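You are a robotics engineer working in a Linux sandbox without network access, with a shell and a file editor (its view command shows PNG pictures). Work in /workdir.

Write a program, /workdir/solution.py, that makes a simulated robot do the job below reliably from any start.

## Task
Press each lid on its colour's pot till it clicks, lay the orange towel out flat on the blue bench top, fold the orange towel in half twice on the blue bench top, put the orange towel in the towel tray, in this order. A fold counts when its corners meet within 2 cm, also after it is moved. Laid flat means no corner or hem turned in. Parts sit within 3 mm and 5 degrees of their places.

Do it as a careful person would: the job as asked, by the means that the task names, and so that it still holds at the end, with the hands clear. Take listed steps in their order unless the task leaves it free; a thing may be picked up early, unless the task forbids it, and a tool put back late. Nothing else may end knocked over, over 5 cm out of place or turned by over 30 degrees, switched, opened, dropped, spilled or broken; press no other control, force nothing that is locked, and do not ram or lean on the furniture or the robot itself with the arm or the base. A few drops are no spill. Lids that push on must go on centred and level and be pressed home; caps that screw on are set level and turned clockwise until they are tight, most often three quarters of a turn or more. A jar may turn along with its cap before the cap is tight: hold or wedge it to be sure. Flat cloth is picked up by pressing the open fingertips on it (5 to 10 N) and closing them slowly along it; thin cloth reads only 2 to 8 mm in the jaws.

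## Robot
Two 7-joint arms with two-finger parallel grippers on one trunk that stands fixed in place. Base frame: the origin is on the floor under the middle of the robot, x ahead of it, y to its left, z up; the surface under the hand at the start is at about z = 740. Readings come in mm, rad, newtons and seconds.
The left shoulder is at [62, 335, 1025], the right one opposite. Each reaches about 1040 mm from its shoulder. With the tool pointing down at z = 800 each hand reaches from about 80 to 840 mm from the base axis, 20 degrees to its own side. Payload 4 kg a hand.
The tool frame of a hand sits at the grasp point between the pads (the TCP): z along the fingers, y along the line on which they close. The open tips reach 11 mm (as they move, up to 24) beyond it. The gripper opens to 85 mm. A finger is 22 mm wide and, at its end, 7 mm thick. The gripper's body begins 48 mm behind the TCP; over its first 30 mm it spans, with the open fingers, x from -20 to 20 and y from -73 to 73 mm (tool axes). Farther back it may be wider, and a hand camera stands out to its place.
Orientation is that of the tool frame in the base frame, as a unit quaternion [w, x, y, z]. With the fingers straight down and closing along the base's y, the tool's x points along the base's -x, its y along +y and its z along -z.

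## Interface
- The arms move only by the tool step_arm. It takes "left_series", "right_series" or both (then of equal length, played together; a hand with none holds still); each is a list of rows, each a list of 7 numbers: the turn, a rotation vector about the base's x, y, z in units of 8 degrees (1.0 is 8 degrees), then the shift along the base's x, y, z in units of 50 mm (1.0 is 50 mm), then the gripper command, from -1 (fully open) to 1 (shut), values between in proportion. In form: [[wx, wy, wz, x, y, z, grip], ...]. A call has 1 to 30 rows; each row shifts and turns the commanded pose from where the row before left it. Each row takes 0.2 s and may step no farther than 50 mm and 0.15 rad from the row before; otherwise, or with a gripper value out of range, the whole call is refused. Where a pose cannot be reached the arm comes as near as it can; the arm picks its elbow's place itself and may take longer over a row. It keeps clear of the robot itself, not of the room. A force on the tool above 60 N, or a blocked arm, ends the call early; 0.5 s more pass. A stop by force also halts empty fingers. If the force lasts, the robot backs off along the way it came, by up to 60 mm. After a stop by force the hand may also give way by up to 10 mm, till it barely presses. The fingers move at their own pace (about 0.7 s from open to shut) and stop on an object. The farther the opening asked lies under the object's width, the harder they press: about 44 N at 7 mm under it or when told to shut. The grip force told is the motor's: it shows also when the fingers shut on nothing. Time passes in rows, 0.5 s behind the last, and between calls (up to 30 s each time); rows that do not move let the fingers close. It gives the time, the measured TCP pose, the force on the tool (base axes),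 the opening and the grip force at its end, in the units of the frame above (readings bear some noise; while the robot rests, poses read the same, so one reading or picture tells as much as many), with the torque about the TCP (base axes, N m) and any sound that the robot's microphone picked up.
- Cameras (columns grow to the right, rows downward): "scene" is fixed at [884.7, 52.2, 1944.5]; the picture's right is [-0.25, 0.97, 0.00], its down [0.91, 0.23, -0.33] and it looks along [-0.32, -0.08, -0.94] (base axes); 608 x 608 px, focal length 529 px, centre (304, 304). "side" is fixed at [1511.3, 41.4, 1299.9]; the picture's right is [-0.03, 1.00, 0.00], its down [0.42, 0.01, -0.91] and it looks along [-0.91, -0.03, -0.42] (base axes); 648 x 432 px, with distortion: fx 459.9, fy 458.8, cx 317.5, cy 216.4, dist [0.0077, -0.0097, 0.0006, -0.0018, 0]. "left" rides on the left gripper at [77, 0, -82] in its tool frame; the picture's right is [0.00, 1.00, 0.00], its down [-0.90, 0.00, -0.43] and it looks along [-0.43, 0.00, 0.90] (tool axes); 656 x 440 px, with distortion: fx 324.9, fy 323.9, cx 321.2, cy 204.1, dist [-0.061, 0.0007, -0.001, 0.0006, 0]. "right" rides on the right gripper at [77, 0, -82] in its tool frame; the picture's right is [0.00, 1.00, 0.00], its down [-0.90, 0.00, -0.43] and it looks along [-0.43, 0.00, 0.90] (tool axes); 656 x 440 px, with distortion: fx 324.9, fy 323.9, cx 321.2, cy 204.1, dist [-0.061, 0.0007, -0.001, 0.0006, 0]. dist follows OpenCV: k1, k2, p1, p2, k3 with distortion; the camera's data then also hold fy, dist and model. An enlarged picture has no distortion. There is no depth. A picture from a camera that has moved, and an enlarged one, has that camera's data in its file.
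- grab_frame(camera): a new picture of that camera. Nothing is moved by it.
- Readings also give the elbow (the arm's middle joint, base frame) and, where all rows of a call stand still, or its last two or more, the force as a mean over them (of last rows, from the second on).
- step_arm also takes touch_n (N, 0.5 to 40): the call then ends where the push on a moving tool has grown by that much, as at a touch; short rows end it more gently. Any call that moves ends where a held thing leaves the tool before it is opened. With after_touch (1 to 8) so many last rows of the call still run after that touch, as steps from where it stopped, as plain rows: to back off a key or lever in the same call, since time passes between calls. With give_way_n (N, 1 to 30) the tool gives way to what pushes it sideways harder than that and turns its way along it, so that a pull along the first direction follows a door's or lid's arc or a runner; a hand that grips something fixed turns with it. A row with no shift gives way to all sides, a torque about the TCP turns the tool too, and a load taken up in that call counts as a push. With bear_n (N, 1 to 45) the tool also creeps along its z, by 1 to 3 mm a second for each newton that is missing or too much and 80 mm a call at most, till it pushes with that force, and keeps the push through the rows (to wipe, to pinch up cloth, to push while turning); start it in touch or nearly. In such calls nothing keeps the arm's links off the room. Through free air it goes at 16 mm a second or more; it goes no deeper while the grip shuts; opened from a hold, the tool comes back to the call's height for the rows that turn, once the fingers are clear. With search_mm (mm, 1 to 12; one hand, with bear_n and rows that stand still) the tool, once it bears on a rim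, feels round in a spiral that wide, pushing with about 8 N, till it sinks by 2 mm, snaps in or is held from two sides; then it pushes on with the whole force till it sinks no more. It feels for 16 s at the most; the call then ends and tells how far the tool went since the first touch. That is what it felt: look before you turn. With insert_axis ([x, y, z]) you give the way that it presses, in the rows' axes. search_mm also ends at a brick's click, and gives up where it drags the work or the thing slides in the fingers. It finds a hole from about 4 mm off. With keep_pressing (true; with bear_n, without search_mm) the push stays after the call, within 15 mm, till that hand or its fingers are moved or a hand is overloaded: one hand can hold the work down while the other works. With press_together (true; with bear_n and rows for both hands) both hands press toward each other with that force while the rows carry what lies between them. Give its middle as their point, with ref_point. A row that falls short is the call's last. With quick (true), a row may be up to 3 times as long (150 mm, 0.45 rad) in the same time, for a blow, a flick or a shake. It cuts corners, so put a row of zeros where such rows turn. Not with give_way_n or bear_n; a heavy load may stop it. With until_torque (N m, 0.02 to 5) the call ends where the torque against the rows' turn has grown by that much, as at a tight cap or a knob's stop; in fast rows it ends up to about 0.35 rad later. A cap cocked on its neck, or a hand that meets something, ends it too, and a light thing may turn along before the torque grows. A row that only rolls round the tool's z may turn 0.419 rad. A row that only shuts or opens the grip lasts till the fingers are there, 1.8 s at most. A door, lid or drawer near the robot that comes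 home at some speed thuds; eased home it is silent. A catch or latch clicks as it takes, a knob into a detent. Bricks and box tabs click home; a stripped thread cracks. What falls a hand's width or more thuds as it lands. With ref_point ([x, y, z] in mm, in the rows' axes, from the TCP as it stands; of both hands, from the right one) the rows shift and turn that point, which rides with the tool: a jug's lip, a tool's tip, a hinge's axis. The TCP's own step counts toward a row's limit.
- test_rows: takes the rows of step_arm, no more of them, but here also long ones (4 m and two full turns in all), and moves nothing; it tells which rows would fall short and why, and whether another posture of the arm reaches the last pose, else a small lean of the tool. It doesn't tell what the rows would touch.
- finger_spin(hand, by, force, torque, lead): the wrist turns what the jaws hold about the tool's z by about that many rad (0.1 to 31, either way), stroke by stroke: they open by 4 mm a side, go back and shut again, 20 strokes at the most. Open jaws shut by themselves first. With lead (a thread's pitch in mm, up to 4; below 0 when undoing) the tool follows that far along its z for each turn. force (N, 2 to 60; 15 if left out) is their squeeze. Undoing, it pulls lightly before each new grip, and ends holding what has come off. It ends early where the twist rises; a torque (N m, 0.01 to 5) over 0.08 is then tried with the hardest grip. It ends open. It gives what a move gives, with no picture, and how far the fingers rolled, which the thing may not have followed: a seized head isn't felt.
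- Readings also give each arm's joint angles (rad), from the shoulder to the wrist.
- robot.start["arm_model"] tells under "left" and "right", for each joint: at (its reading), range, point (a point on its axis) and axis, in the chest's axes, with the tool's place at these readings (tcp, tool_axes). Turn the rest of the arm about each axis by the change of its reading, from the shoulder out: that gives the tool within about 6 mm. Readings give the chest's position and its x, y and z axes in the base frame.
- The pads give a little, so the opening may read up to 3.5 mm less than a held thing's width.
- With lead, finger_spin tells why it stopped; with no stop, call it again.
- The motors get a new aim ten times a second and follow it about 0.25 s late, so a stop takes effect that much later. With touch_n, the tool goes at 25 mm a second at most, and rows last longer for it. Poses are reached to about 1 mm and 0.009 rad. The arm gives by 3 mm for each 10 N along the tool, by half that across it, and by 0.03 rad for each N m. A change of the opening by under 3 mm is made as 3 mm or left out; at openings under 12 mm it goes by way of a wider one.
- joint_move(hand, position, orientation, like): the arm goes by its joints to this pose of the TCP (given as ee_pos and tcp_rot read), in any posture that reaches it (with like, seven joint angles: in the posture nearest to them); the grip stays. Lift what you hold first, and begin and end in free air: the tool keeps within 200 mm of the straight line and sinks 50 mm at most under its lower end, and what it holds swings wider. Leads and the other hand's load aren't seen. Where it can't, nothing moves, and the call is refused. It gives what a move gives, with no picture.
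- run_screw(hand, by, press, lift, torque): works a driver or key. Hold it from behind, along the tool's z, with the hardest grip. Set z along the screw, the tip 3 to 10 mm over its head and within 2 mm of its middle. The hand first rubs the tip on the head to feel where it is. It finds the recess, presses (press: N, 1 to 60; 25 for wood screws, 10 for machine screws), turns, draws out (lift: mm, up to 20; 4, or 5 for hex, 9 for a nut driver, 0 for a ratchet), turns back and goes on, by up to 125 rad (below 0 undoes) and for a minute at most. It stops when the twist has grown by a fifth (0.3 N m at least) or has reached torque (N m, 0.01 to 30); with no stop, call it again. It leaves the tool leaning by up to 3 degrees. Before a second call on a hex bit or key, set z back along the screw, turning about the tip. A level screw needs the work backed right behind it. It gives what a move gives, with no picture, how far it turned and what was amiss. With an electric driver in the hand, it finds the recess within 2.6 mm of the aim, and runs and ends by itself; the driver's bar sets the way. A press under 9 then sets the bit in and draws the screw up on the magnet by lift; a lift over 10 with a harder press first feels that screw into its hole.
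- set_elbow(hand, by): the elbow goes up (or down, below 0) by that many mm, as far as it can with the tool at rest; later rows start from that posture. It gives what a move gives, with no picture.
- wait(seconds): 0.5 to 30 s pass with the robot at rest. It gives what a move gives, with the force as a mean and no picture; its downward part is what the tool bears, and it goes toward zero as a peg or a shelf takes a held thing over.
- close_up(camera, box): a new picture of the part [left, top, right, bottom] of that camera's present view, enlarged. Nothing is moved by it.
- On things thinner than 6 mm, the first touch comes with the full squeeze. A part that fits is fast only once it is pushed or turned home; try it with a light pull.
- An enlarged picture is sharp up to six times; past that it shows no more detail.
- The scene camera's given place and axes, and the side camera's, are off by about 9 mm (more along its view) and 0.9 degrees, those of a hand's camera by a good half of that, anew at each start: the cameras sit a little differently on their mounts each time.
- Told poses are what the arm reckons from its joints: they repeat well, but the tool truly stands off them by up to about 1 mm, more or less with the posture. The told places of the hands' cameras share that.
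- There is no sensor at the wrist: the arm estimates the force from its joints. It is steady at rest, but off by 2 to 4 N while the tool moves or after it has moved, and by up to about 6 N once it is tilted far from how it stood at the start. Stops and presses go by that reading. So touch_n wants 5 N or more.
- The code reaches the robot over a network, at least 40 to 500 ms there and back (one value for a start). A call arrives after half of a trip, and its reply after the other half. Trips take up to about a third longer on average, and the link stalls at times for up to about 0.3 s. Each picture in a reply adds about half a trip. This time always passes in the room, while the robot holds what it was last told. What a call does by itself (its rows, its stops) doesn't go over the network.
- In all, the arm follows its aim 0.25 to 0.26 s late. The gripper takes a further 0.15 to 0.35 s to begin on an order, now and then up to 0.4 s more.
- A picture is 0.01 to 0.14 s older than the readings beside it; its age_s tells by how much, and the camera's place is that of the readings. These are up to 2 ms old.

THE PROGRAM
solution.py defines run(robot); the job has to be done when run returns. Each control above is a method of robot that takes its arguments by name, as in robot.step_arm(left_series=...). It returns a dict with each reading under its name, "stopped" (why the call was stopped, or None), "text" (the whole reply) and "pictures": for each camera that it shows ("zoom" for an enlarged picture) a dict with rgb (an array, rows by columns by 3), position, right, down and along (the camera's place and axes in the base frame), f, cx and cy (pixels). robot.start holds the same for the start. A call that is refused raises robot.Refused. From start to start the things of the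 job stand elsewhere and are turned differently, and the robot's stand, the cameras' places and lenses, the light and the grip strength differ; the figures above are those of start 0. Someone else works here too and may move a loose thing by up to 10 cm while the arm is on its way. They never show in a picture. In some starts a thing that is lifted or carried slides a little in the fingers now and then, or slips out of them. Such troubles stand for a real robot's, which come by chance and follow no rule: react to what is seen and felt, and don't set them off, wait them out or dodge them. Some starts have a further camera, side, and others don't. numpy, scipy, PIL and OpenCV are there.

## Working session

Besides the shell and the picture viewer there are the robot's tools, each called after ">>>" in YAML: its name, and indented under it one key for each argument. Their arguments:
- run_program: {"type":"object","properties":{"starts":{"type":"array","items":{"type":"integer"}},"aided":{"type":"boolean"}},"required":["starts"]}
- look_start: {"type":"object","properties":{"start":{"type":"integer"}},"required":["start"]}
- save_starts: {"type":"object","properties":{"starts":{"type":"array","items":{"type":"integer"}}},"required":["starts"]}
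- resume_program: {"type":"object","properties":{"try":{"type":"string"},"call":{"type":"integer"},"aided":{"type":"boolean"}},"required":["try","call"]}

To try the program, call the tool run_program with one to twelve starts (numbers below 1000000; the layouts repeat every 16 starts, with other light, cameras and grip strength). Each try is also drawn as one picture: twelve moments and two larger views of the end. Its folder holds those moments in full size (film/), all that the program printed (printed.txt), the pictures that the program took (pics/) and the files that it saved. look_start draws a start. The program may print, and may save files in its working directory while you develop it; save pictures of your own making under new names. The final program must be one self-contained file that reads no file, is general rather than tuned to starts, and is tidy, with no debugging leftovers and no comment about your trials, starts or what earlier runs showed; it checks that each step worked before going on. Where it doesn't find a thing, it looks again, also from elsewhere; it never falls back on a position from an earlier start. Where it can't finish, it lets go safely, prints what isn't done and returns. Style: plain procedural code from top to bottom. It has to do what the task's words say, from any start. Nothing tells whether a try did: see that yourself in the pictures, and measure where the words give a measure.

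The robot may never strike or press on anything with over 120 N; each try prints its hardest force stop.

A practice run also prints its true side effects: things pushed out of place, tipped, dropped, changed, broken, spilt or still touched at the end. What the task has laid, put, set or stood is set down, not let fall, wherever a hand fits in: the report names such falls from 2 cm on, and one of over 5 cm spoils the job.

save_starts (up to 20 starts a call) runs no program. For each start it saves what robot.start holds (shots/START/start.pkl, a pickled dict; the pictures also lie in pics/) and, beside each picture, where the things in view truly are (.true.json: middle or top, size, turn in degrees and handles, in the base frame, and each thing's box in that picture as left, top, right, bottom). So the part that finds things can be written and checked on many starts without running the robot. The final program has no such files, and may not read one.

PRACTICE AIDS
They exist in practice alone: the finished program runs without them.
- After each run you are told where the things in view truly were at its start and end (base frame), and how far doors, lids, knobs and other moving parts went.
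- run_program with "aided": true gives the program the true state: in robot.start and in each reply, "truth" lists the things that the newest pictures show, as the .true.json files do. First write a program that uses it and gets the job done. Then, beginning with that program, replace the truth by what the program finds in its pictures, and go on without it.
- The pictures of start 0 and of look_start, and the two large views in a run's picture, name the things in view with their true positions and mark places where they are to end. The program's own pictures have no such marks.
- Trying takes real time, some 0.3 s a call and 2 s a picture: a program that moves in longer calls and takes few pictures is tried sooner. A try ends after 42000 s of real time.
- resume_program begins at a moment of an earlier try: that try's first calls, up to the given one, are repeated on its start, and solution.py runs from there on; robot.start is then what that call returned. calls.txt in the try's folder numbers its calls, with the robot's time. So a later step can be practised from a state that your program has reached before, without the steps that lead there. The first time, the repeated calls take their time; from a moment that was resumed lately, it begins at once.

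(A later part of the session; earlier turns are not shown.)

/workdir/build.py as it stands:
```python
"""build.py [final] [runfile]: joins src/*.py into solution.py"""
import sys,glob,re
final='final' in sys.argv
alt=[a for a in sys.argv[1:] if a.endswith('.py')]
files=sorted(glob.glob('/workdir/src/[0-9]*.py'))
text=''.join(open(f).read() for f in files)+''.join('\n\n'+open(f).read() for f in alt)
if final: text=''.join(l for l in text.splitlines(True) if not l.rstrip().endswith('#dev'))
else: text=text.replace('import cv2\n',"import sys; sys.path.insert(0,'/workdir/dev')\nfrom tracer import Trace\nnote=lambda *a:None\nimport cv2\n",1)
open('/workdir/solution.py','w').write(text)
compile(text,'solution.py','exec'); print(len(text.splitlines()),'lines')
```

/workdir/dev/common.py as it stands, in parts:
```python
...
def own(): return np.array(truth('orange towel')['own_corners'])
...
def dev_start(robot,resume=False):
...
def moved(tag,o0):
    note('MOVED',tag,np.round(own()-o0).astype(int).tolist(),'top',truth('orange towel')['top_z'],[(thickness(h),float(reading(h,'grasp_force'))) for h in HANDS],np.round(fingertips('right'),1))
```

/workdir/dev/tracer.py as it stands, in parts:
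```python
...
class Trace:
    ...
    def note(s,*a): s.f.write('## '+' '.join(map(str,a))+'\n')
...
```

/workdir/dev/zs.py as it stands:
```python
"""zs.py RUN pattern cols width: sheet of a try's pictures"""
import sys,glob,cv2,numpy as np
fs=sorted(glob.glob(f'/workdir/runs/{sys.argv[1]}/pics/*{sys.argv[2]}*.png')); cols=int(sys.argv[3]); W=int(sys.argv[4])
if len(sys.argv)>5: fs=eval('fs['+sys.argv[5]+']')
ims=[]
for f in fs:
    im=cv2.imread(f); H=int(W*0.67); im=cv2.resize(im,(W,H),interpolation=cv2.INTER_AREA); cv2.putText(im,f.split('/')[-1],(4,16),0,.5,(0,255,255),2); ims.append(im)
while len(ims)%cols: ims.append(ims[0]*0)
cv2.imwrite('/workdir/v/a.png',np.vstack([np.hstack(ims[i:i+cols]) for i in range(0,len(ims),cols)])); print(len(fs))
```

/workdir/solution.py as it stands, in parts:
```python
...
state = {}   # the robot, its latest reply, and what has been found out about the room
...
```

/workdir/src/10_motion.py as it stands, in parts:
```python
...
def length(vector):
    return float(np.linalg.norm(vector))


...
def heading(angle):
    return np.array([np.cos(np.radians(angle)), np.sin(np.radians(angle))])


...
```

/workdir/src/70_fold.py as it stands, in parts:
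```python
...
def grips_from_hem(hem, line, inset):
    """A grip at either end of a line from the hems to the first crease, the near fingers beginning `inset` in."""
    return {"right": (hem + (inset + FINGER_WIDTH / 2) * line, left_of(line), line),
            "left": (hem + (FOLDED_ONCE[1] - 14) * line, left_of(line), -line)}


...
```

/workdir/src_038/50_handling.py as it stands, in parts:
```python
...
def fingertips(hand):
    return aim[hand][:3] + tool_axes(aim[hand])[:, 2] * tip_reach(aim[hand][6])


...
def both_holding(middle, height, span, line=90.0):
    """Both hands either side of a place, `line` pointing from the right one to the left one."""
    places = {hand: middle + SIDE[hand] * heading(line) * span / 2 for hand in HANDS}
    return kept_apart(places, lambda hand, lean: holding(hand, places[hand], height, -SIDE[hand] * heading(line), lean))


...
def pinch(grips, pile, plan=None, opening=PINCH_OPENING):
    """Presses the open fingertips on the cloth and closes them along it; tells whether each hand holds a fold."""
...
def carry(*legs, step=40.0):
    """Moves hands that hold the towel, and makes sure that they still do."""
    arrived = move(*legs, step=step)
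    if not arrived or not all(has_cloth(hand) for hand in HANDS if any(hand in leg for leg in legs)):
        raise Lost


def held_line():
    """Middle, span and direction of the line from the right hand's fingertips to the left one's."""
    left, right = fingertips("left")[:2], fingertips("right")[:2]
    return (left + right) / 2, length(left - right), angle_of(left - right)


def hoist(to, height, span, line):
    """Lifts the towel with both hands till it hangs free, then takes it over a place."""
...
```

View /workdir/v/a.png

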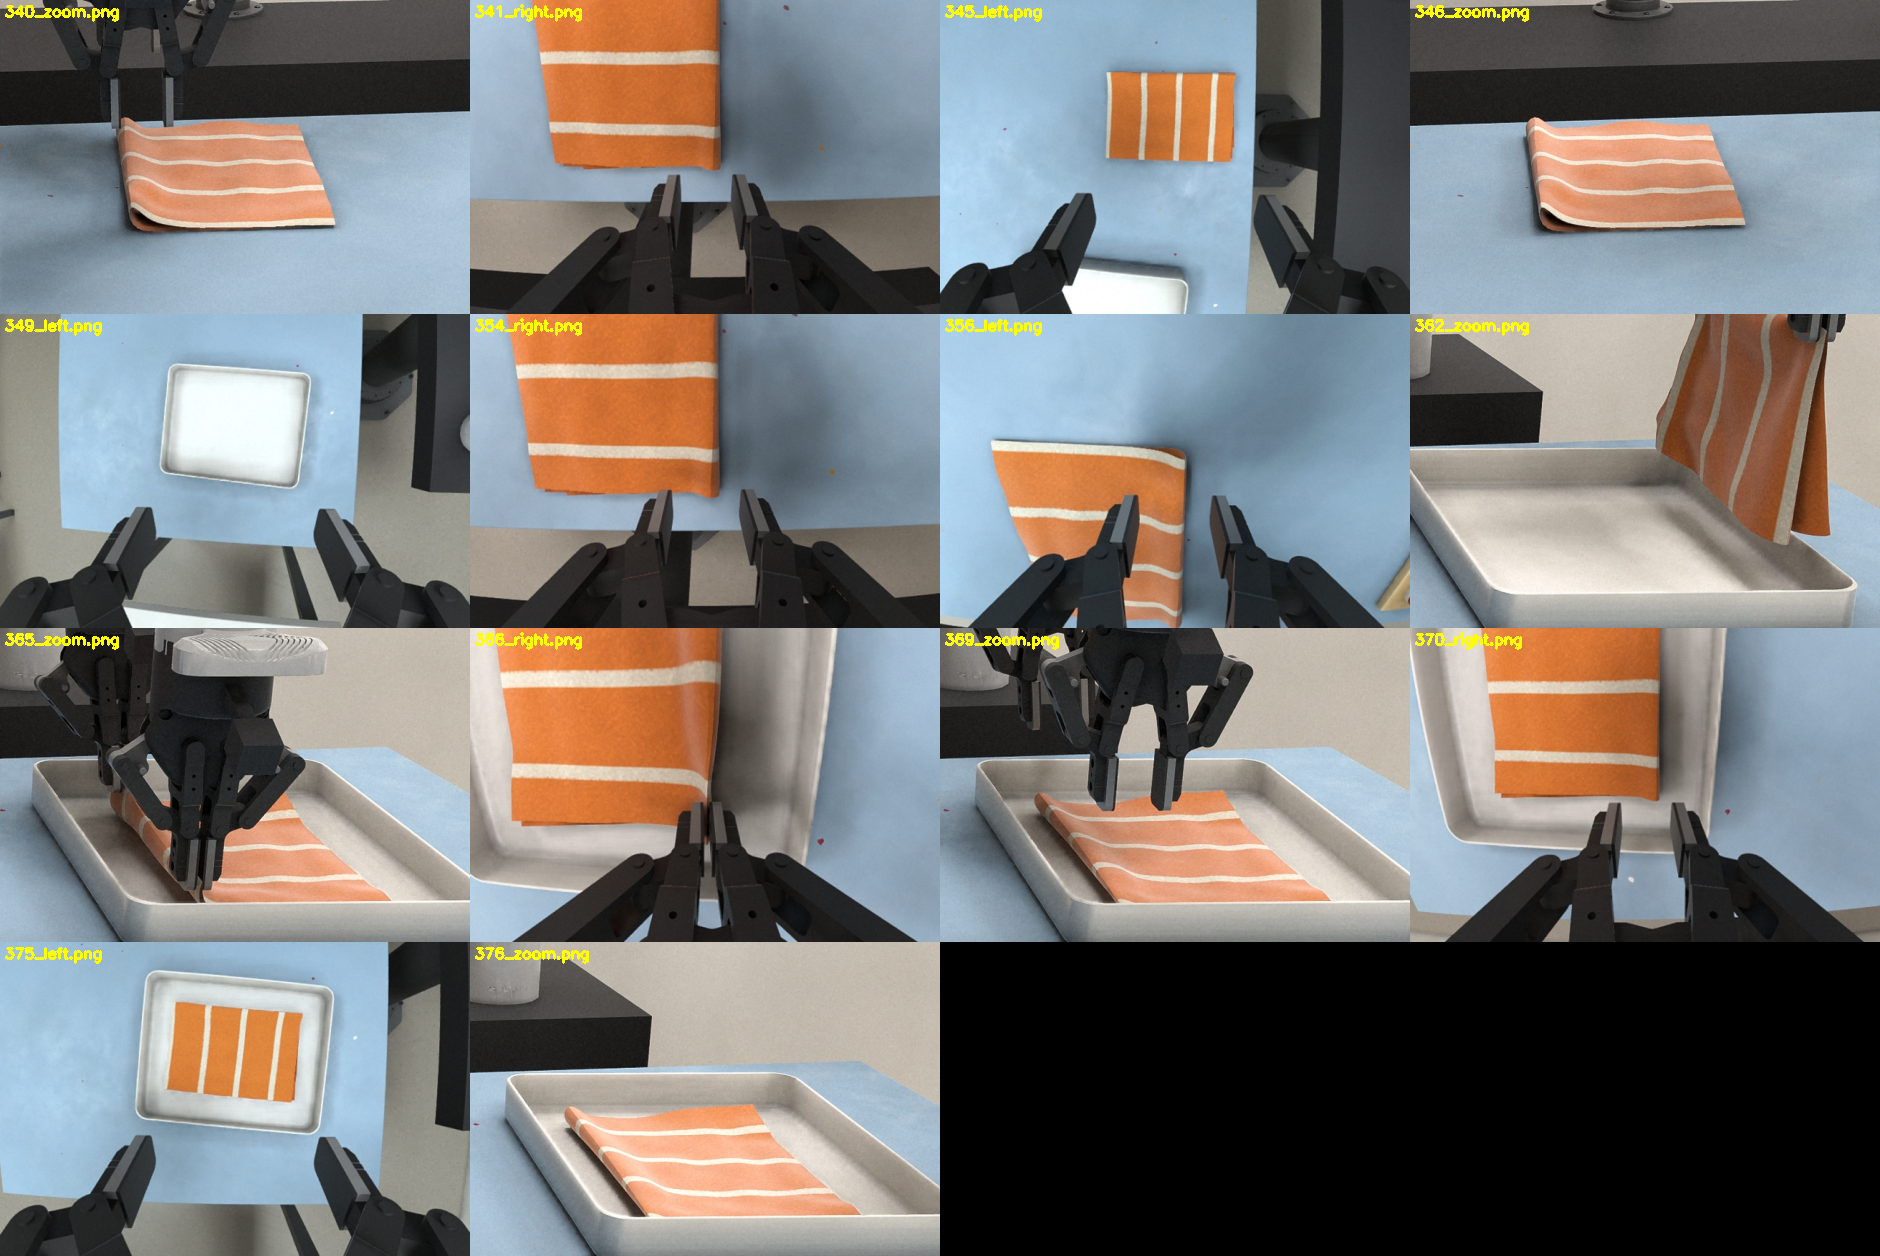

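```bash
cd /workdir; for r in 033 034 035 036 037; do echo == $r; grep -E '^## (REL|REPORT|pinched|STAGE)' runs/${r}_start1/trace.txt | cut -c1-200; done; cat dev/exp14.py; python3 dev/zs.py 046_start105 '' 2 760 '12:16'
```

```text
== 033
## REL down [(105, 145, 4), (106, -142, 14), (107, -150, 1), (103, 147, 3)] most 296 flat 296 top 754.0 [(68.4, 0.7, 1.8), (68.0, 0.2, 1.9)]
## REL closed [(105, 115, 4), (111, -104, 12), (113, -113, 1), (103, 116, 4)] most 229 flat 229 top 772.0 [(4.0, 36.1, 10.0), (6.5, 17.2, 9.6)]
## REL eased [(107, 114, 4), (111, -102, 12), (113, -112, 1), (108, 115, 2)] most 227 flat 227 top 778.0 [(4.0, 37.6, -1.3), (6.5, 15.9, 0.4)]
== 034
## pinched left [588.  70.] w 7.2 g 16.0 lean 6 twist 180
## pinched right [455. -41.] w 3.6 g 36.6 lean 24 twist 180
## REL eased [(106, 118, 4), (92, -116, 14), (94, -124, 1), (105, 119, 4)] most 243 flat 243 top 777.0 [(7.2, 16.0, 0.2), (3.6, 36.6, -0.6)]
## REPORT hanging hems 27 40 sides 13 43 diag 47 16 top 920.0 open 0.07 [[625, -113, 35], [607, -133, 35], [591, -110, 3], [618, -123, 30]]
## REPORT laid hems 26 41 sides 13 41 diag 52 15 top 779.0 open 0.24 [[631, 4, 5], [614, -5, 22], [600, -37, 1], [624, -5, 11]]
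## REL released [(109, -133, 5), (95, -138, 19), (77, -173, 1), (102, -142, 13)] most 51 flat 51 top 766.0 [(30.1, 0.1, 1.3), (29.5, 0.2, -0.1)]
## REPORT overview hems 20 42 sides 14 43 diag 51 10 top 766.0 open 0.28 [[629, 10, 5], [615, 5, 19], [597, -30, 1], [622, 1, 13]]
## pinched left [614. 117.] w 2.0 g 37.2 lean 0 twist 0
## pinched right [443. 144.] w 3.2 g 36.9 lean 12 twist -180
## REL eased [(111, -128, 5), (104, -120, 18), (80, -169, 1), (104, -136, 12)] most 56 flat 54 top 766.0 [(40.3, 0.0, 0.0), (40.0, 0.0, -0.4)]
== 035
## REL down [(105, 146, 4), (106, -140, 14), (107, -148, 1), (103, 148, 3)] most 296 flat 296 top 754.0 [(68.4, 0.0, 2.4), (68.0, 0.5, 1.1)]
## REL closed [(89, 146, 4), (90, -140, 14), (92, -148, 1), (88, 147, 3)] most 295 flat 295 top 770.0 [(68.4, 0.1, 2.4), (6.5, 14.7, 10.1)]
## REL eased [(87, 142, 4), (77, -144, 14), (78, -151, 1), (86, 143, 3)] most 294 flat 294 top 779.0 [(68.4, 0.0, 2.3), (3.6, 36.7, 0.4)]
## REL up [(85, 140, 4), (72, -144, 14), (72, -151, 1), (83, 142, 3)] most 293 flat 293 top 792.0 [(68.4, 0.0, 2.4), (3.6, 36.8, -0.1)]
## REL up [(80, 139, 4), (64, -143, 14), (64, -151, 1), (78, 140, 3)] most 292 flat 292 top 808.0 [(68.4, 0.1, 2.4), (3.6, 36.9, 0.5)]
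## REL down [(80, 139, 4), (64, -143, 14), (64, -151, 1), (78, 140, 3)] most 291 flat 291 top 807.0 [(68.4, 0.3, 1.4), (3.6, 37.3, 0.5)]
## REL closed [(94, 111, 4), (79, -115, 13), (78, -129, 1), (92, 112, 3)] most 241 flat 241 top 807.0 [(4.0, 36.8, 10.5), (3.6, 36.9, 0.4)]
## REL eased [(93, 111, 4), (79, -117, 13), (77, -129, 1), (92, 112, 3)] most 242 flat 242 top 807.0 [(4.0, 36.4, 2.1), (3.6, 36.7, 0.6)]
## REL hanging [(101, 11, 52), (83, -26, 60), (82, -4, 34), (97, -8, 50)] most 42 flat 41 top 936.0 [(4.0, 36.3, 0.8), (3.6, 36.5, 0.3)]
== 036
## REL down [(105, 149, 4), (107, -137, 14), (108, -145, 1), (103, 152, 3)] most 297 flat 297 top 754.0 [(40.0, 0.2, 1.9), (40.3, 0.3, 1.1)]
## REL closed [(106, 133, 4), (101, -128, 13), (103, -134, 1), (104, 135, 4)] most 269 flat 269 top 764.0 [(6.5, 14.5, 8.2), (3.2, 14.2, 9.2)]
## REL up 3 [(107, 132, 4), (100, -128, 13), (103, -134, 1), (104, 134, 4)] most 269 flat 269 top 764.0 [(6.5, 14.7, 5.2), (3.2, 13.6, 6.1)]
## REL up 2 [(107, 131, 4), (100, -129, 13), (103, -135, 1), (105, 134, 4)] most 269 flat 269 top 764.0 [(6.5, 14.9, 2.5), (3.2, 13.3, 3.2)]
## REL up 2 [(107, 132, 4), (98, -129, 13), (101, -135, 1), (106, 133, 4)] most 268 flat 268 top 762.0 [(6.5, 14.6, 0.0), (2.9, 11.7, 0.6)]
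## REL up 5 [(107, 131, 4), (99, -129, 14), (102, -135, 1), (105, 133, 4)] most 268 flat 268 top 768.0 [(6.5, 15.0, -0.9), (2.0, 9.6, 1.2)]
## REL hanging [(100, 7, 44), (92, -26, 49), (104, -5, 39), (100, -4, 41)] most 35 flat 34 top 933.0 [(5.9, 14.3, 1.0), (2.0, 9.5, 1.4)]
== 037
## REL down [(105, 143, 4), (106, -144, 14), (108, -151, 1), (103, 144, 4)] most 296 flat 296 top 754.0 [(40.0, 0.5, 2.2), (40.3, 0.0, 1.7)]
## REL closed [(104, 128, 4), (106, -126, 13), (109, -133, 1), (103, 130, 4)] most 263 flat 263 top 761.0 [(4.0, 6.4, 10.2), (2.0, 36.7, 8.9)]
## REL up [(102, 130, 4), (105, -128, 14), (107, -134, 1), (101, 131, 4)] most 266 flat 266 top 769.0 [(3.6, 6.1, -0.9), (2.0, 37.0, 1.2)]
## REL opened [(103, 131, 4), (105, -131, 14), (108, -138, 1), (104, 132, 2)] most 270 flat 270 top 769.0 [(43.6, 0.1, -0.9), (43.9, 0.1, 0.5)]
## REL down [(102, 132, 4), (106, -132, 14), (109, -138, 1), (103, 133, 2)] most 271 flat 271 top 767.0 [(43.6, 0.3, 0.3), (43.9, 0.2, 2.4)]
## REL closed [(103, 112, 3), (111, -102, 12), (114, -109, 1), (103, 117, 2)] most 226 flat 226 top 777.0 [(4.0, 37.0, 7.9), (4.3, 10.2, 7.7)]
## REL up [(103, 111, 3), (110, -103, 13), (114, -111, 1), (104, 116, 2)] most 226 flat 226 top 783.0 [(4.0, 36.5, 0.2), (4.0, 9.4, 0.1)]
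## REL hanging [(98, 4, 36), (104, -34, 48), (115, -3, 41), (101, -5, 34)] most 40 flat 38 top 923.0 [(4.0, 36.6, 1.1), (4.0, 9.2, -0.4)]
## REL laid [(108, -92, 2), (109, -108, 15), (118, -106, 2), (109, -105, 1)] most 21 flat 17 top 782.0 [(4.0, 37.7, 8.7), (4.0, 9.0, 1.8)]
## REL released [(106, -106, 2), (107, -123, 16), (115, -122, 4), (107, -119, 1)] most 22 flat 18 top 766.0 [(30.1, 0.2, 1.2), (30.1, 0.1, -0.4)]
## REPORT overview hems 22 9 sides 13 14 diag 18 16 top 766.0 open 0.26 [[626, 18, 2], [627, 1, 16], [635, 2, 4], [627, 5, 1]]
## REL down [(100, -114, 2), (101, -131, 16), (109, -129, 4), (101, -127, 1)] most 22 flat 18 top 763.0 [(39.6, 0.1, 2.5), (40.3, 0.1, 0.5)]
## REL closed [(96, -118, 3), (90, -130, 18), (98, -134, 8), (97, -130, 4)] most 20 flat 16 top 767.0 [(4.3, 37.1, 3.5), (3.2, 37.0, 2.6)]
## REL up [(95, -117, 3), (88, -128, 19), (95, -132, 9), (95, -128, 6)] most 21 flat 15 top 778.0 [(4.3, 37.0, 0.6), (2.9, 36.7, -1.1)]
## REPORT hanging hems 29 3 sides 11 23 diag 11 23 top 943.0 open 0.07 [[643, 494, 50], [635, 468, 59], [646, 484, 47], [648, 484, 49]]
## REPORT laid hems 40 12 sides 3 30 diag 11 40 top 773.0 open 0.25 [[652, 482, 7], [625, 453, 6], [642, 478, 5], [654, 481, 5]]
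## REL released [(101, 154, 6), (80, 132, 6), (88, 160, 5), (100, 160, 5)] most 34 flat 34 top 764.0 [(30.1, 0.0, 0.4), (29.5, 0.1, -0.4)]
## REPORT overview hems 30 12 sides 6 29 diag 14 34 top 764.0 open 0.27 [[653, 465, 6], [626, 451, 6], [643, 475, 5], [654, 471, 5]]
OFFSET = 4
def run(robot):
    dev_start(robot,True)
    centre,along=np.array([519.7,17.0]),heading(-50.2)
    line=left_of(along)
    grips=grips_along(centre+OFFSET*left_of(line),line,FOLDED_ONCE[1])
    poses=pressing_poses(grips,40)
    move({h:shifted(poses[h],[0,0,130]) for h in HANDS},{h:shifted(poses[h],[0,0,14]) for h in HANDS})
    move(poses,step=5,touch_n=6); rel('down')
    work_fingers(HANDS,0,9,{}); rel('closed')
    move({h:shifted(aim[h],[0,0,15]) for h in HANDS},step=2.5); rel('up')
    set_opening(HANDS,44); rel('opened'); pics()
    move(pressing_poses(grips,44),step=5,touch_n=6); rel('down')
    work_fingers(HANDS,0,7,{}); rel('closed')
    move({h:shifted(aim[h],[0,0,12]) for h in HANDS},step=3); rel('up'); pics()
    for hand,(place,closing,lead) in grips.items(): state["twist"][hand]=angle_of(lead)-aim[hand][5]
    span=held_line()[1]; end=np.array([centre[0], state["middle"] + 90]); d=heading(90)
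    path=laying_path(end,d,125); path[-1]=(end,8)
    hoist(path[0][0],150,span,0); rel('hanging')
    carry(both_holding(*path[0], span, 0), {"rows": 3}, step=20)
    carry(*[both_holding(*station, span, 0) for station in path[1:]], step=20); rel('laid')
    held={h:aim[h] for h in HANDS}
    move(*[{h:shifted(held[h],[0,way,rise],op) for h in HANDS} for way,rise,op in((3,0,10),(6,1,20),(8,2,30),(8,10,30),(8,30,30),(8,55,30))]); rel('released'); pics()
    plan=overview(400, np.array([centre[0], state["middle"] + 35])); shape=shape_of(plan)
    outward = left_of(shape["along"])
    grips = grips_along(shape["centre"] + (shape["sizes"][1] / 2 - 10) * outward, shape["along"], FOLDED_TWICE[0])
    note('grips',grips,held)
    poses={h:shifted(at,[0,0,9]) for h,at in pressing_poses(grips,40).items()}
    for h in HANDS: travel(h,shifted(poses[h],[0,0,45]),height=poses[h][2]+90)
    move(poses,step=10); rel('down'); pics()
    move(*[{h:shifted(poses[h],[0.1*k,0,tip_reach(w)-tip_reach(40)],w) for h in HANDS} for k,w in enumerate((32,24,16,8,0),1)],{'rows':2}); rel('closed')
    for hand,(place,closing,lead) in grips.items(): state["twist"][hand]=angle_of(lead)-aim[hand][5]
    move({h:shifted(aim[h],[0,0,12]) for h in HANDS},step=4); rel('up'); pics()
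    lay_in_tray(); rel('released'); pics()
    shape_of(overview(400, state["tray"][0]))
4
```

View /workdir/v/a.png

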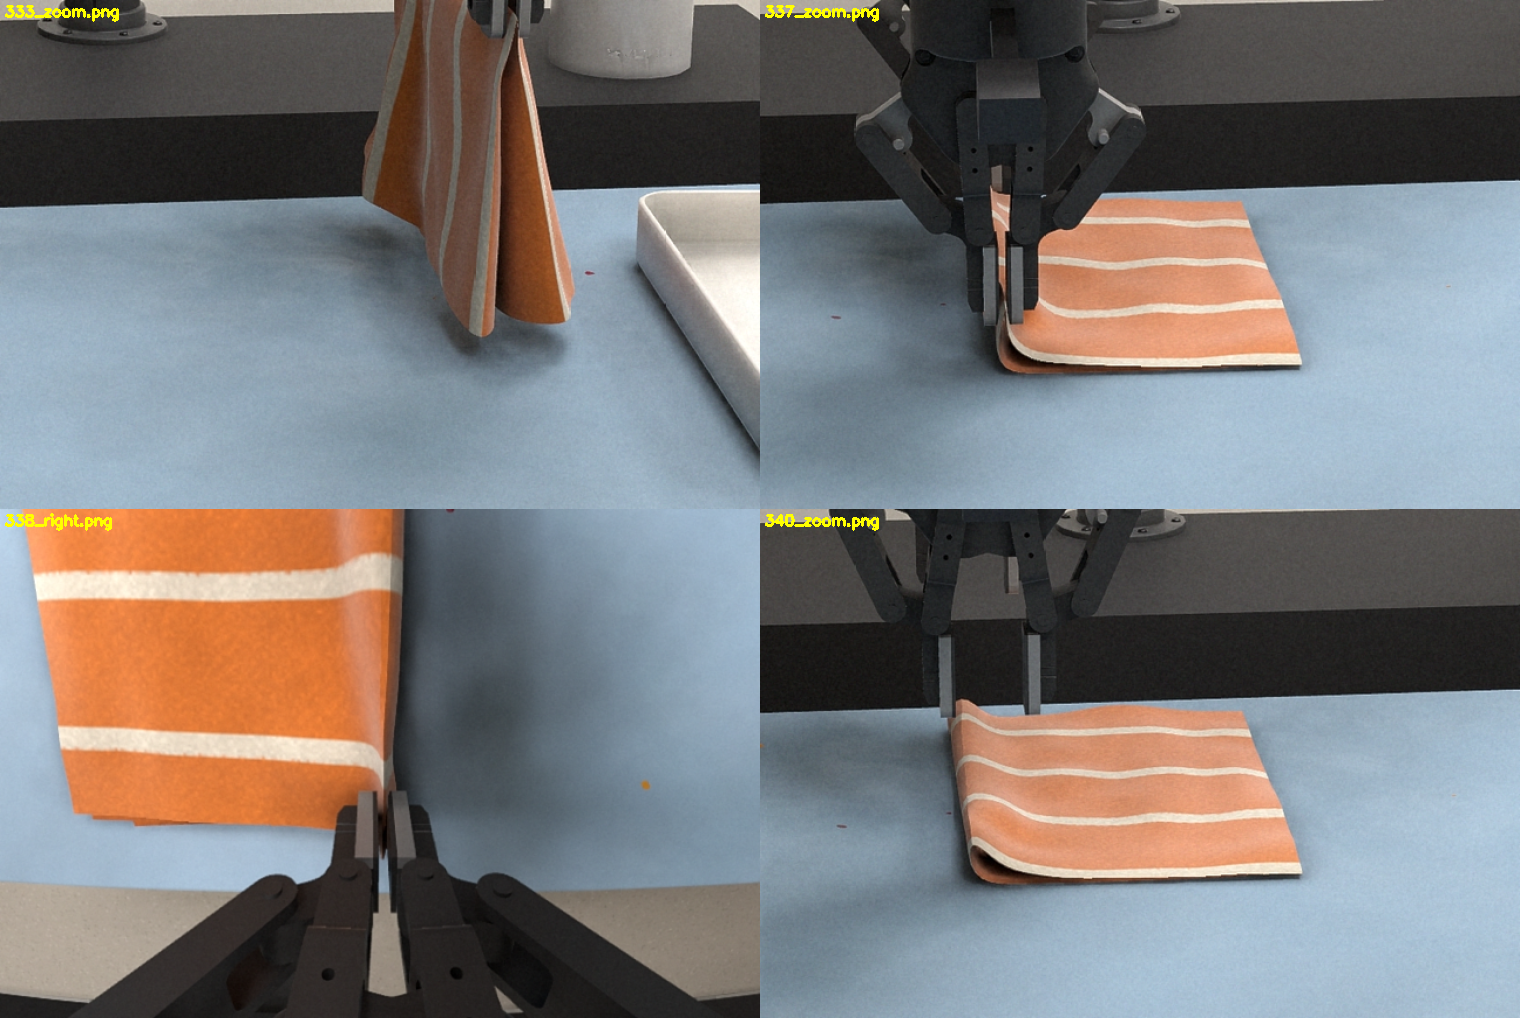

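```bash
cd /workdir; cat > dev/exp19.py <<'E'
def log(tag,sgn):
    o=own(); f=fingertips('right'); idx=[3,0,1,2] if sgn<0 else [2,1,0,3]
    note('LOG',tag,'h',round(f[2]-740),'y',round(f[1]),'trail',[round(-sgn*(o[i][1]-f[1])) for i in idx],'z',[round(o[i][2]-740) for i in idx],'x',[round(o[i][0]) for i in idx],'most',round(max(length(p-q) for p in o for q in o)))
def go(tag,span,sgn,stations,step=20):
    for y,h in stations:
        carry(both_holding(np.array([465.,y]),h,span,0),step=step); log(tag,sgn)
def run(robot):
    dev_start(robot,True); state['near']=321.; state['middle']=-86.5
    o0=own(); line=heading(0); hem=np.array([359.4,-88.])
    pinch(grips_from_hem(hem,line,3),10); moved('eased',o0); span=held_line()[1]
    hoist(np.array([465.,130.]),150,span,0); log('hang',-1)
    go('V1',span,-1,[(130,132),(85,120),(39,107),(-11,87),(-56,28),(-96,20),(-180,20),(-220,7)])
    state['robot'].grab_frame(camera='right')
    carry(both_holding(np.array([465.,-200]),150,span,0),step=30); log('hang',1)
    go('V4',span,1,[(-200,132),(-109,107),(-59,87),(-14,28),(26,20)])
    carry(both_holding(np.array([465.,60]),152,span,0),both_holding(np.array([465.,150]),150,span,0),{'rows':3},step=30); log('hang',-1)
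    go('V2',span,-1,[(20,116),(-60,100),(-130,60),(-200,20)])
    carry(both_holding(np.array([465.,-160]),152,span,0),both_holding(np.array([465.,120]),150,span,0),{'rows':3},step=36); log('hang',-1)
    carry(both_holding(np.array([465.,30]),122,span,0),both_holding(np.array([465.,-50]),60,span,0),both_holding(np.array([465.,-110]),20,span,0),step=49); log('V5',-1)
E
python3 build.py dev/common.py dev/exp19.py
```

```text
1624 lines
```

>>> resume_program:
  try: "038_start105"
  call: 248
  aided: true

```text
start 105: the program ran to its end; ended at 484 s after 30 calls; force stops 0; side effects: cu towel is still touched; picture: runs/047_start105/film.png
truly, at the start (base frame, mm): red pot lid middle [569.0, -550.0, 746.0], turned 15.0 degrees; yellow pot lid middle [754.0, -382.0, 746.0], turned 174.0 degrees; green pot lid middle [707.0, -514.0, 746.0], turned -136.0 degrees; purple pot lid middle [472.0, -515.0, 746.0], turned 153.0 degrees; orange towel middle [623.0, -16.0, 758.0], its own corners [[634.0, -37.0, 741.0], [691.0, -107.0, 758.0], [699.0, -28.0, 741.0], [551.0, 97.0, 741.0]], 29% lying open; blue bench top top [680.0, -100.0, 740.0], turned -90.0 degrees; tray top [592.0, 329.0, 744.0], turned -95.0 degrees
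truly, at the end (base frame, mm): red pot lid middle [406.0, -400.0, 783.0], turned 26.0 degrees; yellow pot lid middle [482.0, -400.0, 783.0], turned 169.0 degrees; green pot lid middle [558.0, -400.0, 783.0], turned -128.0 degrees; purple pot lid middle [634.0, -400.0, 783.0], turned 171.0 degrees; orange towel middle [487.0, -37.0, 751.0], its own corners [[467.0, -38.0, 741.0], [479.0, 85.0, 741.0], [361.0, 21.0, 749.0], [361.0, -13.0, 751.0]], 29% lying open; blue bench top top [680.0, -100.0, 740.0], turned -90.0 degrees; tray top [592.0, 329.0, 744.0], turned -95.0 degrees; towel tray middle [592.0, 329.0, 757.0], turned -95.0 degrees
```

```bash
cd /workdir; grep -E '^##|!!' runs/047_start105/trace.txt | cut -c1-200; tail -3 runs/047_start105/printed.txt
```

```text
     !! stopped in row 4 (right hand): the force on the tool changed by as much as was asked; the commanded pose now lies on the row's line, as far along as the tool got
## pinched right [373. -88.] w 2.5 g 31.3 lean 10 twist -180
## pinched left [558. -88.] w 4.7 g 7.2 lean 0 twist 0
## MOVED eased [[-1, 15, 0], [8, -5, 0], [2, -16, 0], [0, 15, 0]] top 767.0 [(4.7, 7.2), (2.5, 31.3)] [375.9 -88.2 751.9]
## LOG hang h 152 y 130 trail [-2, -94, 12, 2] z [27, 1, 1, 17] x [376, 427, 447, 367] most 114
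## LOG V1 h 134 y 130 trail [-12, -97, 12, 1] z [9, 1, 1, 1] x [379, 426, 447, 367] most 114
## LOG V1 h 122 y 84 trail [27, -54, 58, 46] z [9, 1, 1, 1] x [378, 427, 447, 362] most 119
## LOG V1 h 108 y 39 trail [25, -10, 103, 73] z [9, 1, 1, 1] x [361, 427, 447, 363] most 116
## LOG V1 h 89 y -12 trail [60, 33, 153, 93] z [11, 1, 1, 1] x [358, 424, 451, 358] most 132
## LOG V1 h 30 y -56 trail [95, 72, 189, 131] z [13, 1, 1, 4] x [358, 422, 460, 363] most 139
## LOG V1 h 22 y -95 trail [97, 76, 191, 132] z [13, 1, 1, 8] x [361, 424, 462, 362] most 138
## LOG V1 h 22 y -180 trail [99, 78, 192, 132] z [12, 1, 1, 9] x [362, 425, 463, 362] most 138
## LOG V1 h 10 y -221 trail [100, 79, 194, 133] z [12, 1, 1, 10] x [360, 424, 461, 361] most 138
## LOG hang h 154 y -200 trail [11, -70, 52, 11] z [20, 1, 1, 33] x [369, 473, 439, 365] most 139
## LOG V4 h 134 y -199 trail [6, -71, 53, 6] z [1, 1, 1, 13] x [371, 472, 438, 369] most 129
## LOG V4 h 108 y -109 trail [52, 18, 147, 53] z [1, 1, 1, 1] x [360, 471, 440, 373] most 133
## LOG V4 h 89 y -59 trail [75, 43, 175, 79] z [1, 1, 1, 1] x [360, 472, 446, 364] most 135
## LOG V4 h 30 y -14 trail [114, 80, 202, 123] z [1, 1, 1, 1] x [361, 473, 450, 362] most 125
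## LOG V4 h 21 y 26 trail [118, 85, 204, 127] z [1, 1, 1, 1] x [361, 474, 451, 362] most 124
## LOG hang h 152 y 150 trail [-6, -108, 16, -7] z [27, 1, 1, 17] x [374, 461, 472, 363] most 142
## LOG V2 h 118 y 22 trail [31, -8, 136, 62] z [10, 1, 1, 1] x [360, 465, 467, 363] most 150
## LOG V2 h 101 y -60 trail [48, 14, 153, 80] z [11, 1, 1, 1] x [360, 467, 462, 360] most 147
## LOG V2 h 62 y -130 trail [84, 57, 180, 116] z [12, 1, 1, 1] x [360, 464, 469, 362] most 146
## LOG V2 h 23 y -200 trail [99, 76, 196, 132] z [12, 1, 1, 9] x [363, 463, 472, 363] most 146
## LOG hang h 151 y 120 trail [-6, -102, 25, -7] z [26, 1, 1, 16] x [375, 479, 473, 364] most 150
## LOG V5 h 22 y -109 trail [96, 71, 194, 130] z [11, 1, 1, 9] x [361, 467, 479, 361] most 154
```

```bash
cd /workdir; ls; wc -l src/*.py; cat build.py; cat src/10_motion.py
```

```text
build.py
dev
pics
runs
shots
solution.py
src
src_028
src_037
src_038
src_old1
start0
v
  228 src/10_motion.py
   76 src/20_seeing.py
  272 src/30_lids.py
  110 src/35_bench.py
  187 src/40_towelsight.py
  271 src/50_handling.py
  222 src/60_spread.py
  170 src/70_fold.py
   24 src/90_run.py
 1560 total
"""build.py [final] [runfile]: joins src/*.py into solution.py"""
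import sys,glob,re
final='final' in sys.argv
alt=[a for a in sys.argv[1:] if a.endswith('.py')]
files=sorted(glob.glob('/workdir/src/[0-9]*.py'))
text=''.join(open(f).read() for f in files)+''.join('\n\n'+open(f).read() for f in alt)
if final: text=''.join(l for l in text.splitlines(True) if not l.rstrip().endswith('#dev'))
else: text=text.replace('import cv2\n',"import sys; sys.path.insert(0,'/workdir/dev')\nfrom tracer import Trace\nnote=lambda *a:None\nimport cv2\n",1)
open('/workdir/solution.py','w').write(text)
compile(text,'solution.py','exec'); print(len(text.splitlines()),'lines')
"""Caps the four paint pots, then spreads the towel, folds it twice and lays it in the tray.

Lengths are in mm and angles in degrees, in the base frame. A pose of a hand is an array of seven:
the place of its TCP (3), the lean of its fingers toward x and y (2), its yaw and its opening.
"""
import cv2
import numpy as np
from scipy.optimize import least_squares
from scipy.spatial.transform import Rotation

HANDS = ("left", "right")
SIDE = {"left": 1, "right": -1}
OTHER = {"left": "right", "right": "left"}
SHOULDER = {"left": np.array([62.0, 335.0, 1025.0]), "right": np.array([62.0, -335.0, 1025.0])}
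UPPER_ARM, FOREARM, HAND_LENGTH = 421.0, 314.0, 310.0
FINGERS_DOWN = np.diag([-1.0, 1.0, -1.0])
CAMERA_PLACE = np.array([77.0, 0.0, -82.0])
SIGHT_LINE = np.array([-0.391, 0.0, 0.921])   # through a hand camera's picture, a little above its middle
UP = np.array([0.0, 0.0, 1.0])
BENCH = 740.0
OPEN, FINGER_WIDTH = 85.0, 22.0

state = {}   # the robot, its latest reply, and what has been found out about the room
aim = {}     # the pose that each hand was last brought to
mount = {}   # how each hand camera sits off its told place: a shift and a turn in tool axes


class Trouble(Exception):
    """The job cannot go on."""


# ---------------------------------------------------------------- geometry

def length(vector):
    return float(np.linalg.norm(vector))


def unit(vector):
    return np.asarray(vector, float) / max(length(vector), 1e-9)


def heading(angle):
    return np.array([np.cos(np.radians(angle)), np.sin(np.radians(angle))])


def left_of(direction):
    return np.array([-direction[1], direction[0]])


def angle_of(vector):
    return float(np.degrees(np.arctan2(vector[1], vector[0])))


def wrap(angle, period=360):
    return (angle + period / 2) % period - period / 2


def bearing(hand, place):
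    """The direction from the hand's shoulder to a place."""
    return angle_of(np.asarray(place)[:2] - SHOULDER[hand][:2])


def pose(place, z, yaw, opening, lean=(0, 0)):
    return np.array([place[0], place[1], z, lean[0], lean[1], yaw, opening], float)


def shifted(old, shift=(0, 0, 0), opening=None):
    new = old.copy()
    new[:len(shift)] += shift
    if opening is not None:
        new[6] = opening
    return new


def tool_axes(at):
    lean = Rotation.from_rotvec([at[4], -at[3], 0], degrees=True)
    return (lean * Rotation.from_euler("z", at[5], degrees=True)).as_matrix() @ FINGERS_DOWN


def tip_reach(opening):
    """How far the fingertips stand beyond the TCP."""
    return np.sqrt(57.15 ** 2 - (opening / 2 - 6) ** 2) - 32.85


def within_reach(hand, at):
    """Whether the arm gets there with its elbow up, neither stretched out nor too bent at the wrist."""
    fingers = tool_axes(at)[:, 2]
    wrist = at[:3] - HAND_LENGTH * fingers - SHOULDER[hand]
    far = length(wrist)
    if not 260 < far < 712:
        return False
    bend = np.arccos((FOREARM ** 2 + far ** 2 - UPPER_ARM ** 2) / (2 * FOREARM * far))
    rise = np.arctan2(wrist[2], length(wrist[:2])) - bend
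    forearm = np.append(unit(wrist[:2]) * np.cos(rise), np.sin(rise))
    return forearm @ fingers > np.cos(np.radians(103))


def leant_out(hand, at):
    """The pose with its fingers leant away from the shoulder, or toward it, as far as reaching it takes."""
    outward = heading(bearing(hand, at))
    for lean in sorted(range(-30, 80, 2), key=abs):
        new = shifted(at, [0, 0, 0, *(lean * outward)])
        if within_reach(hand, new):
            return new
    return at


# ---------------------------------------------------------------- motion

def reading(hand, name):
    return np.array(state["reply"][hand + "_" + name], float)


def measured_axes(hand):
    return Rotation.from_quat(np.roll(reading(hand, "tcp_rot"), -1)).as_matrix()


def adopt_measured_pose(hand):
    axes = measured_axes(hand)
    lean = unit(axes[:2, 2]) * np.degrees(np.arccos(np.clip(-axes[2, 2], -1, 1)))
    upright = Rotation.from_rotvec([-lean[1], lean[0], 0], degrees=True).as_matrix() @ axes
    yaw = aim[hand][5] + wrap(angle_of(-upright[:, 0]) - aim[hand][5])
    aim[hand] = np.array([*reading(hand, "ee_pos"), *lean, yaw, aim[hand][6]])


def row_between(old, new):
    turn = Rotation.from_matrix(tool_axes(new) @ tool_axes(old).T).as_rotvec(degrees=True)
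    grip = np.clip(1 - 2 * new[6] / OPEN, -1, 1)
    return [round(float(value), 6) for value in (*(turn / 8), *((new[:3] - old[:3]) / 50), grip)]


def move(*legs, step=45.0, **options):
    """Moves through the legs and tells whether the end was reached.

    A leg is a dict of poses by hand. It may also set its own "step" a row, or its least number of "rows".
    """
    hands = [hand for hand in HANDS if any(hand in leg for leg in legs)]
    track = [{hand: aim[hand] for hand in hands}]
    for leg in legs:
        start = track[-1]
        change = {hand: leg.get(hand, start[hand]) - start[hand] for hand in hands}
        rows = max(max(length(way[:3]) / leg.get("step", step), (length(way[3:5]) + abs(way[5])) / 8)
                   for way in change.values())
        rows = max(leg.get("rows", 1), int(np.ceil(rows - 1e-6)))
        for row in range(1, rows + 1):
            track.append({hand: shifted(start[hand], way[:6] * row / rows, start[hand][6] + way[6])
                          for hand, way in change.items()})
    state["told"] = ""
    for first in range(0, len(track) - 1, 30):
        part = track[first:first + 31]
        series = {hand + "_series": [row_between(old[hand], new[hand]) for old, new in zip(part, part[1:])]
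                  for hand in hands}
        state["reply"] = state["robot"].step_arm(**series, **options)
        state["told"] += state["reply"]["text"]
        aim.update(part[-1])
        cut_short = bool(state["reply"]["stopped"]) or "out of reach" in state["reply"]["text"]
        if cut_short:
            break
    for hand in hands:
        adopt_measured_pose(hand)
    return not cut_short


def set_opening(hands, opening):
    move({hand: shifted(aim[hand], opening=opening) for hand in hands})


def swing_to(hand, at):
    """Goes to a pose in free air by the joints, which also brings the elbow up."""
    posture = [-np.radians(bearing(hand, at)), 0.45, 0.0, 1.5, 0.0, 1.2, 0.0]
    orientation = np.roll(Rotation.from_matrix(tool_axes(at)).as_quat(), 1)
    try:
        state["reply"] = state["robot"].joint_move(
            hand=hand, position=at[:3].tolist(), orientation=orientation.tolist(), like=posture)
    except state["robot"].Refused:
        return False
    aim[hand] = shifted(at, opening=aim[hand][6])
    adopt_measured_pose(hand)
    return length(aim[hand][:3] - at[:3]) < 10


def raise_elbow(hand):
    try:
        state["reply"] = state["robot"].set_elbow(hand=hand, by=200)
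    except state["robot"].Refused:
        pass


def travel(hand, to, height=870.0):
    """Takes an empty hand to a pose, crossing the bench at a safe height; tells whether it got there."""
    def raised(at):
        return leant_out(hand, shifted(at, [0, 0, max(0.0, height - at[2])]))

    def cross():
        return move(*[{hand: raised(at)} for at in (aim[hand], to) if at[2] < height - 1], {hand: to})

    if cross():
        return True
    for arm in HANDS:
        raise_elbow(arm)
    if cross():
        return True
    move({hand: shifted(aim[hand], [0, 0, max(0.0, 930 - aim[hand][2])])})
    above = raised(shifted(to, [0, 0, max(0.0, 930 - to[2])]))
    return swing_to(hand, above) and move({hand: to})


def rest_pose(hand):
    place = SHOULDER[hand][:2] + [330, SIDE[hand] * 220]
    return pose(place, 1000, bearing(hand, place) + 180, OPEN)


def park(hand):
    if length(aim[hand][:3] - rest_pose(hand)[:3]) > 30:
        travel(hand, rest_pose(hand))


def take_over(robot):
    """Starts both arms off from their resting places with the elbows up."""
    state.clear()
    state.update(robot=robot, reply=robot.start, told="", twist={})
    for hand in HANDS:
        aim[hand] = pose((0, 0), 0, 180, OPEN)
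        mount[hand] = np.zeros(6)
        adopt_measured_pose(hand)
    for hand in HANDS:
        if not swing_to(hand, rest_pose(hand)):
            park(hand)
```

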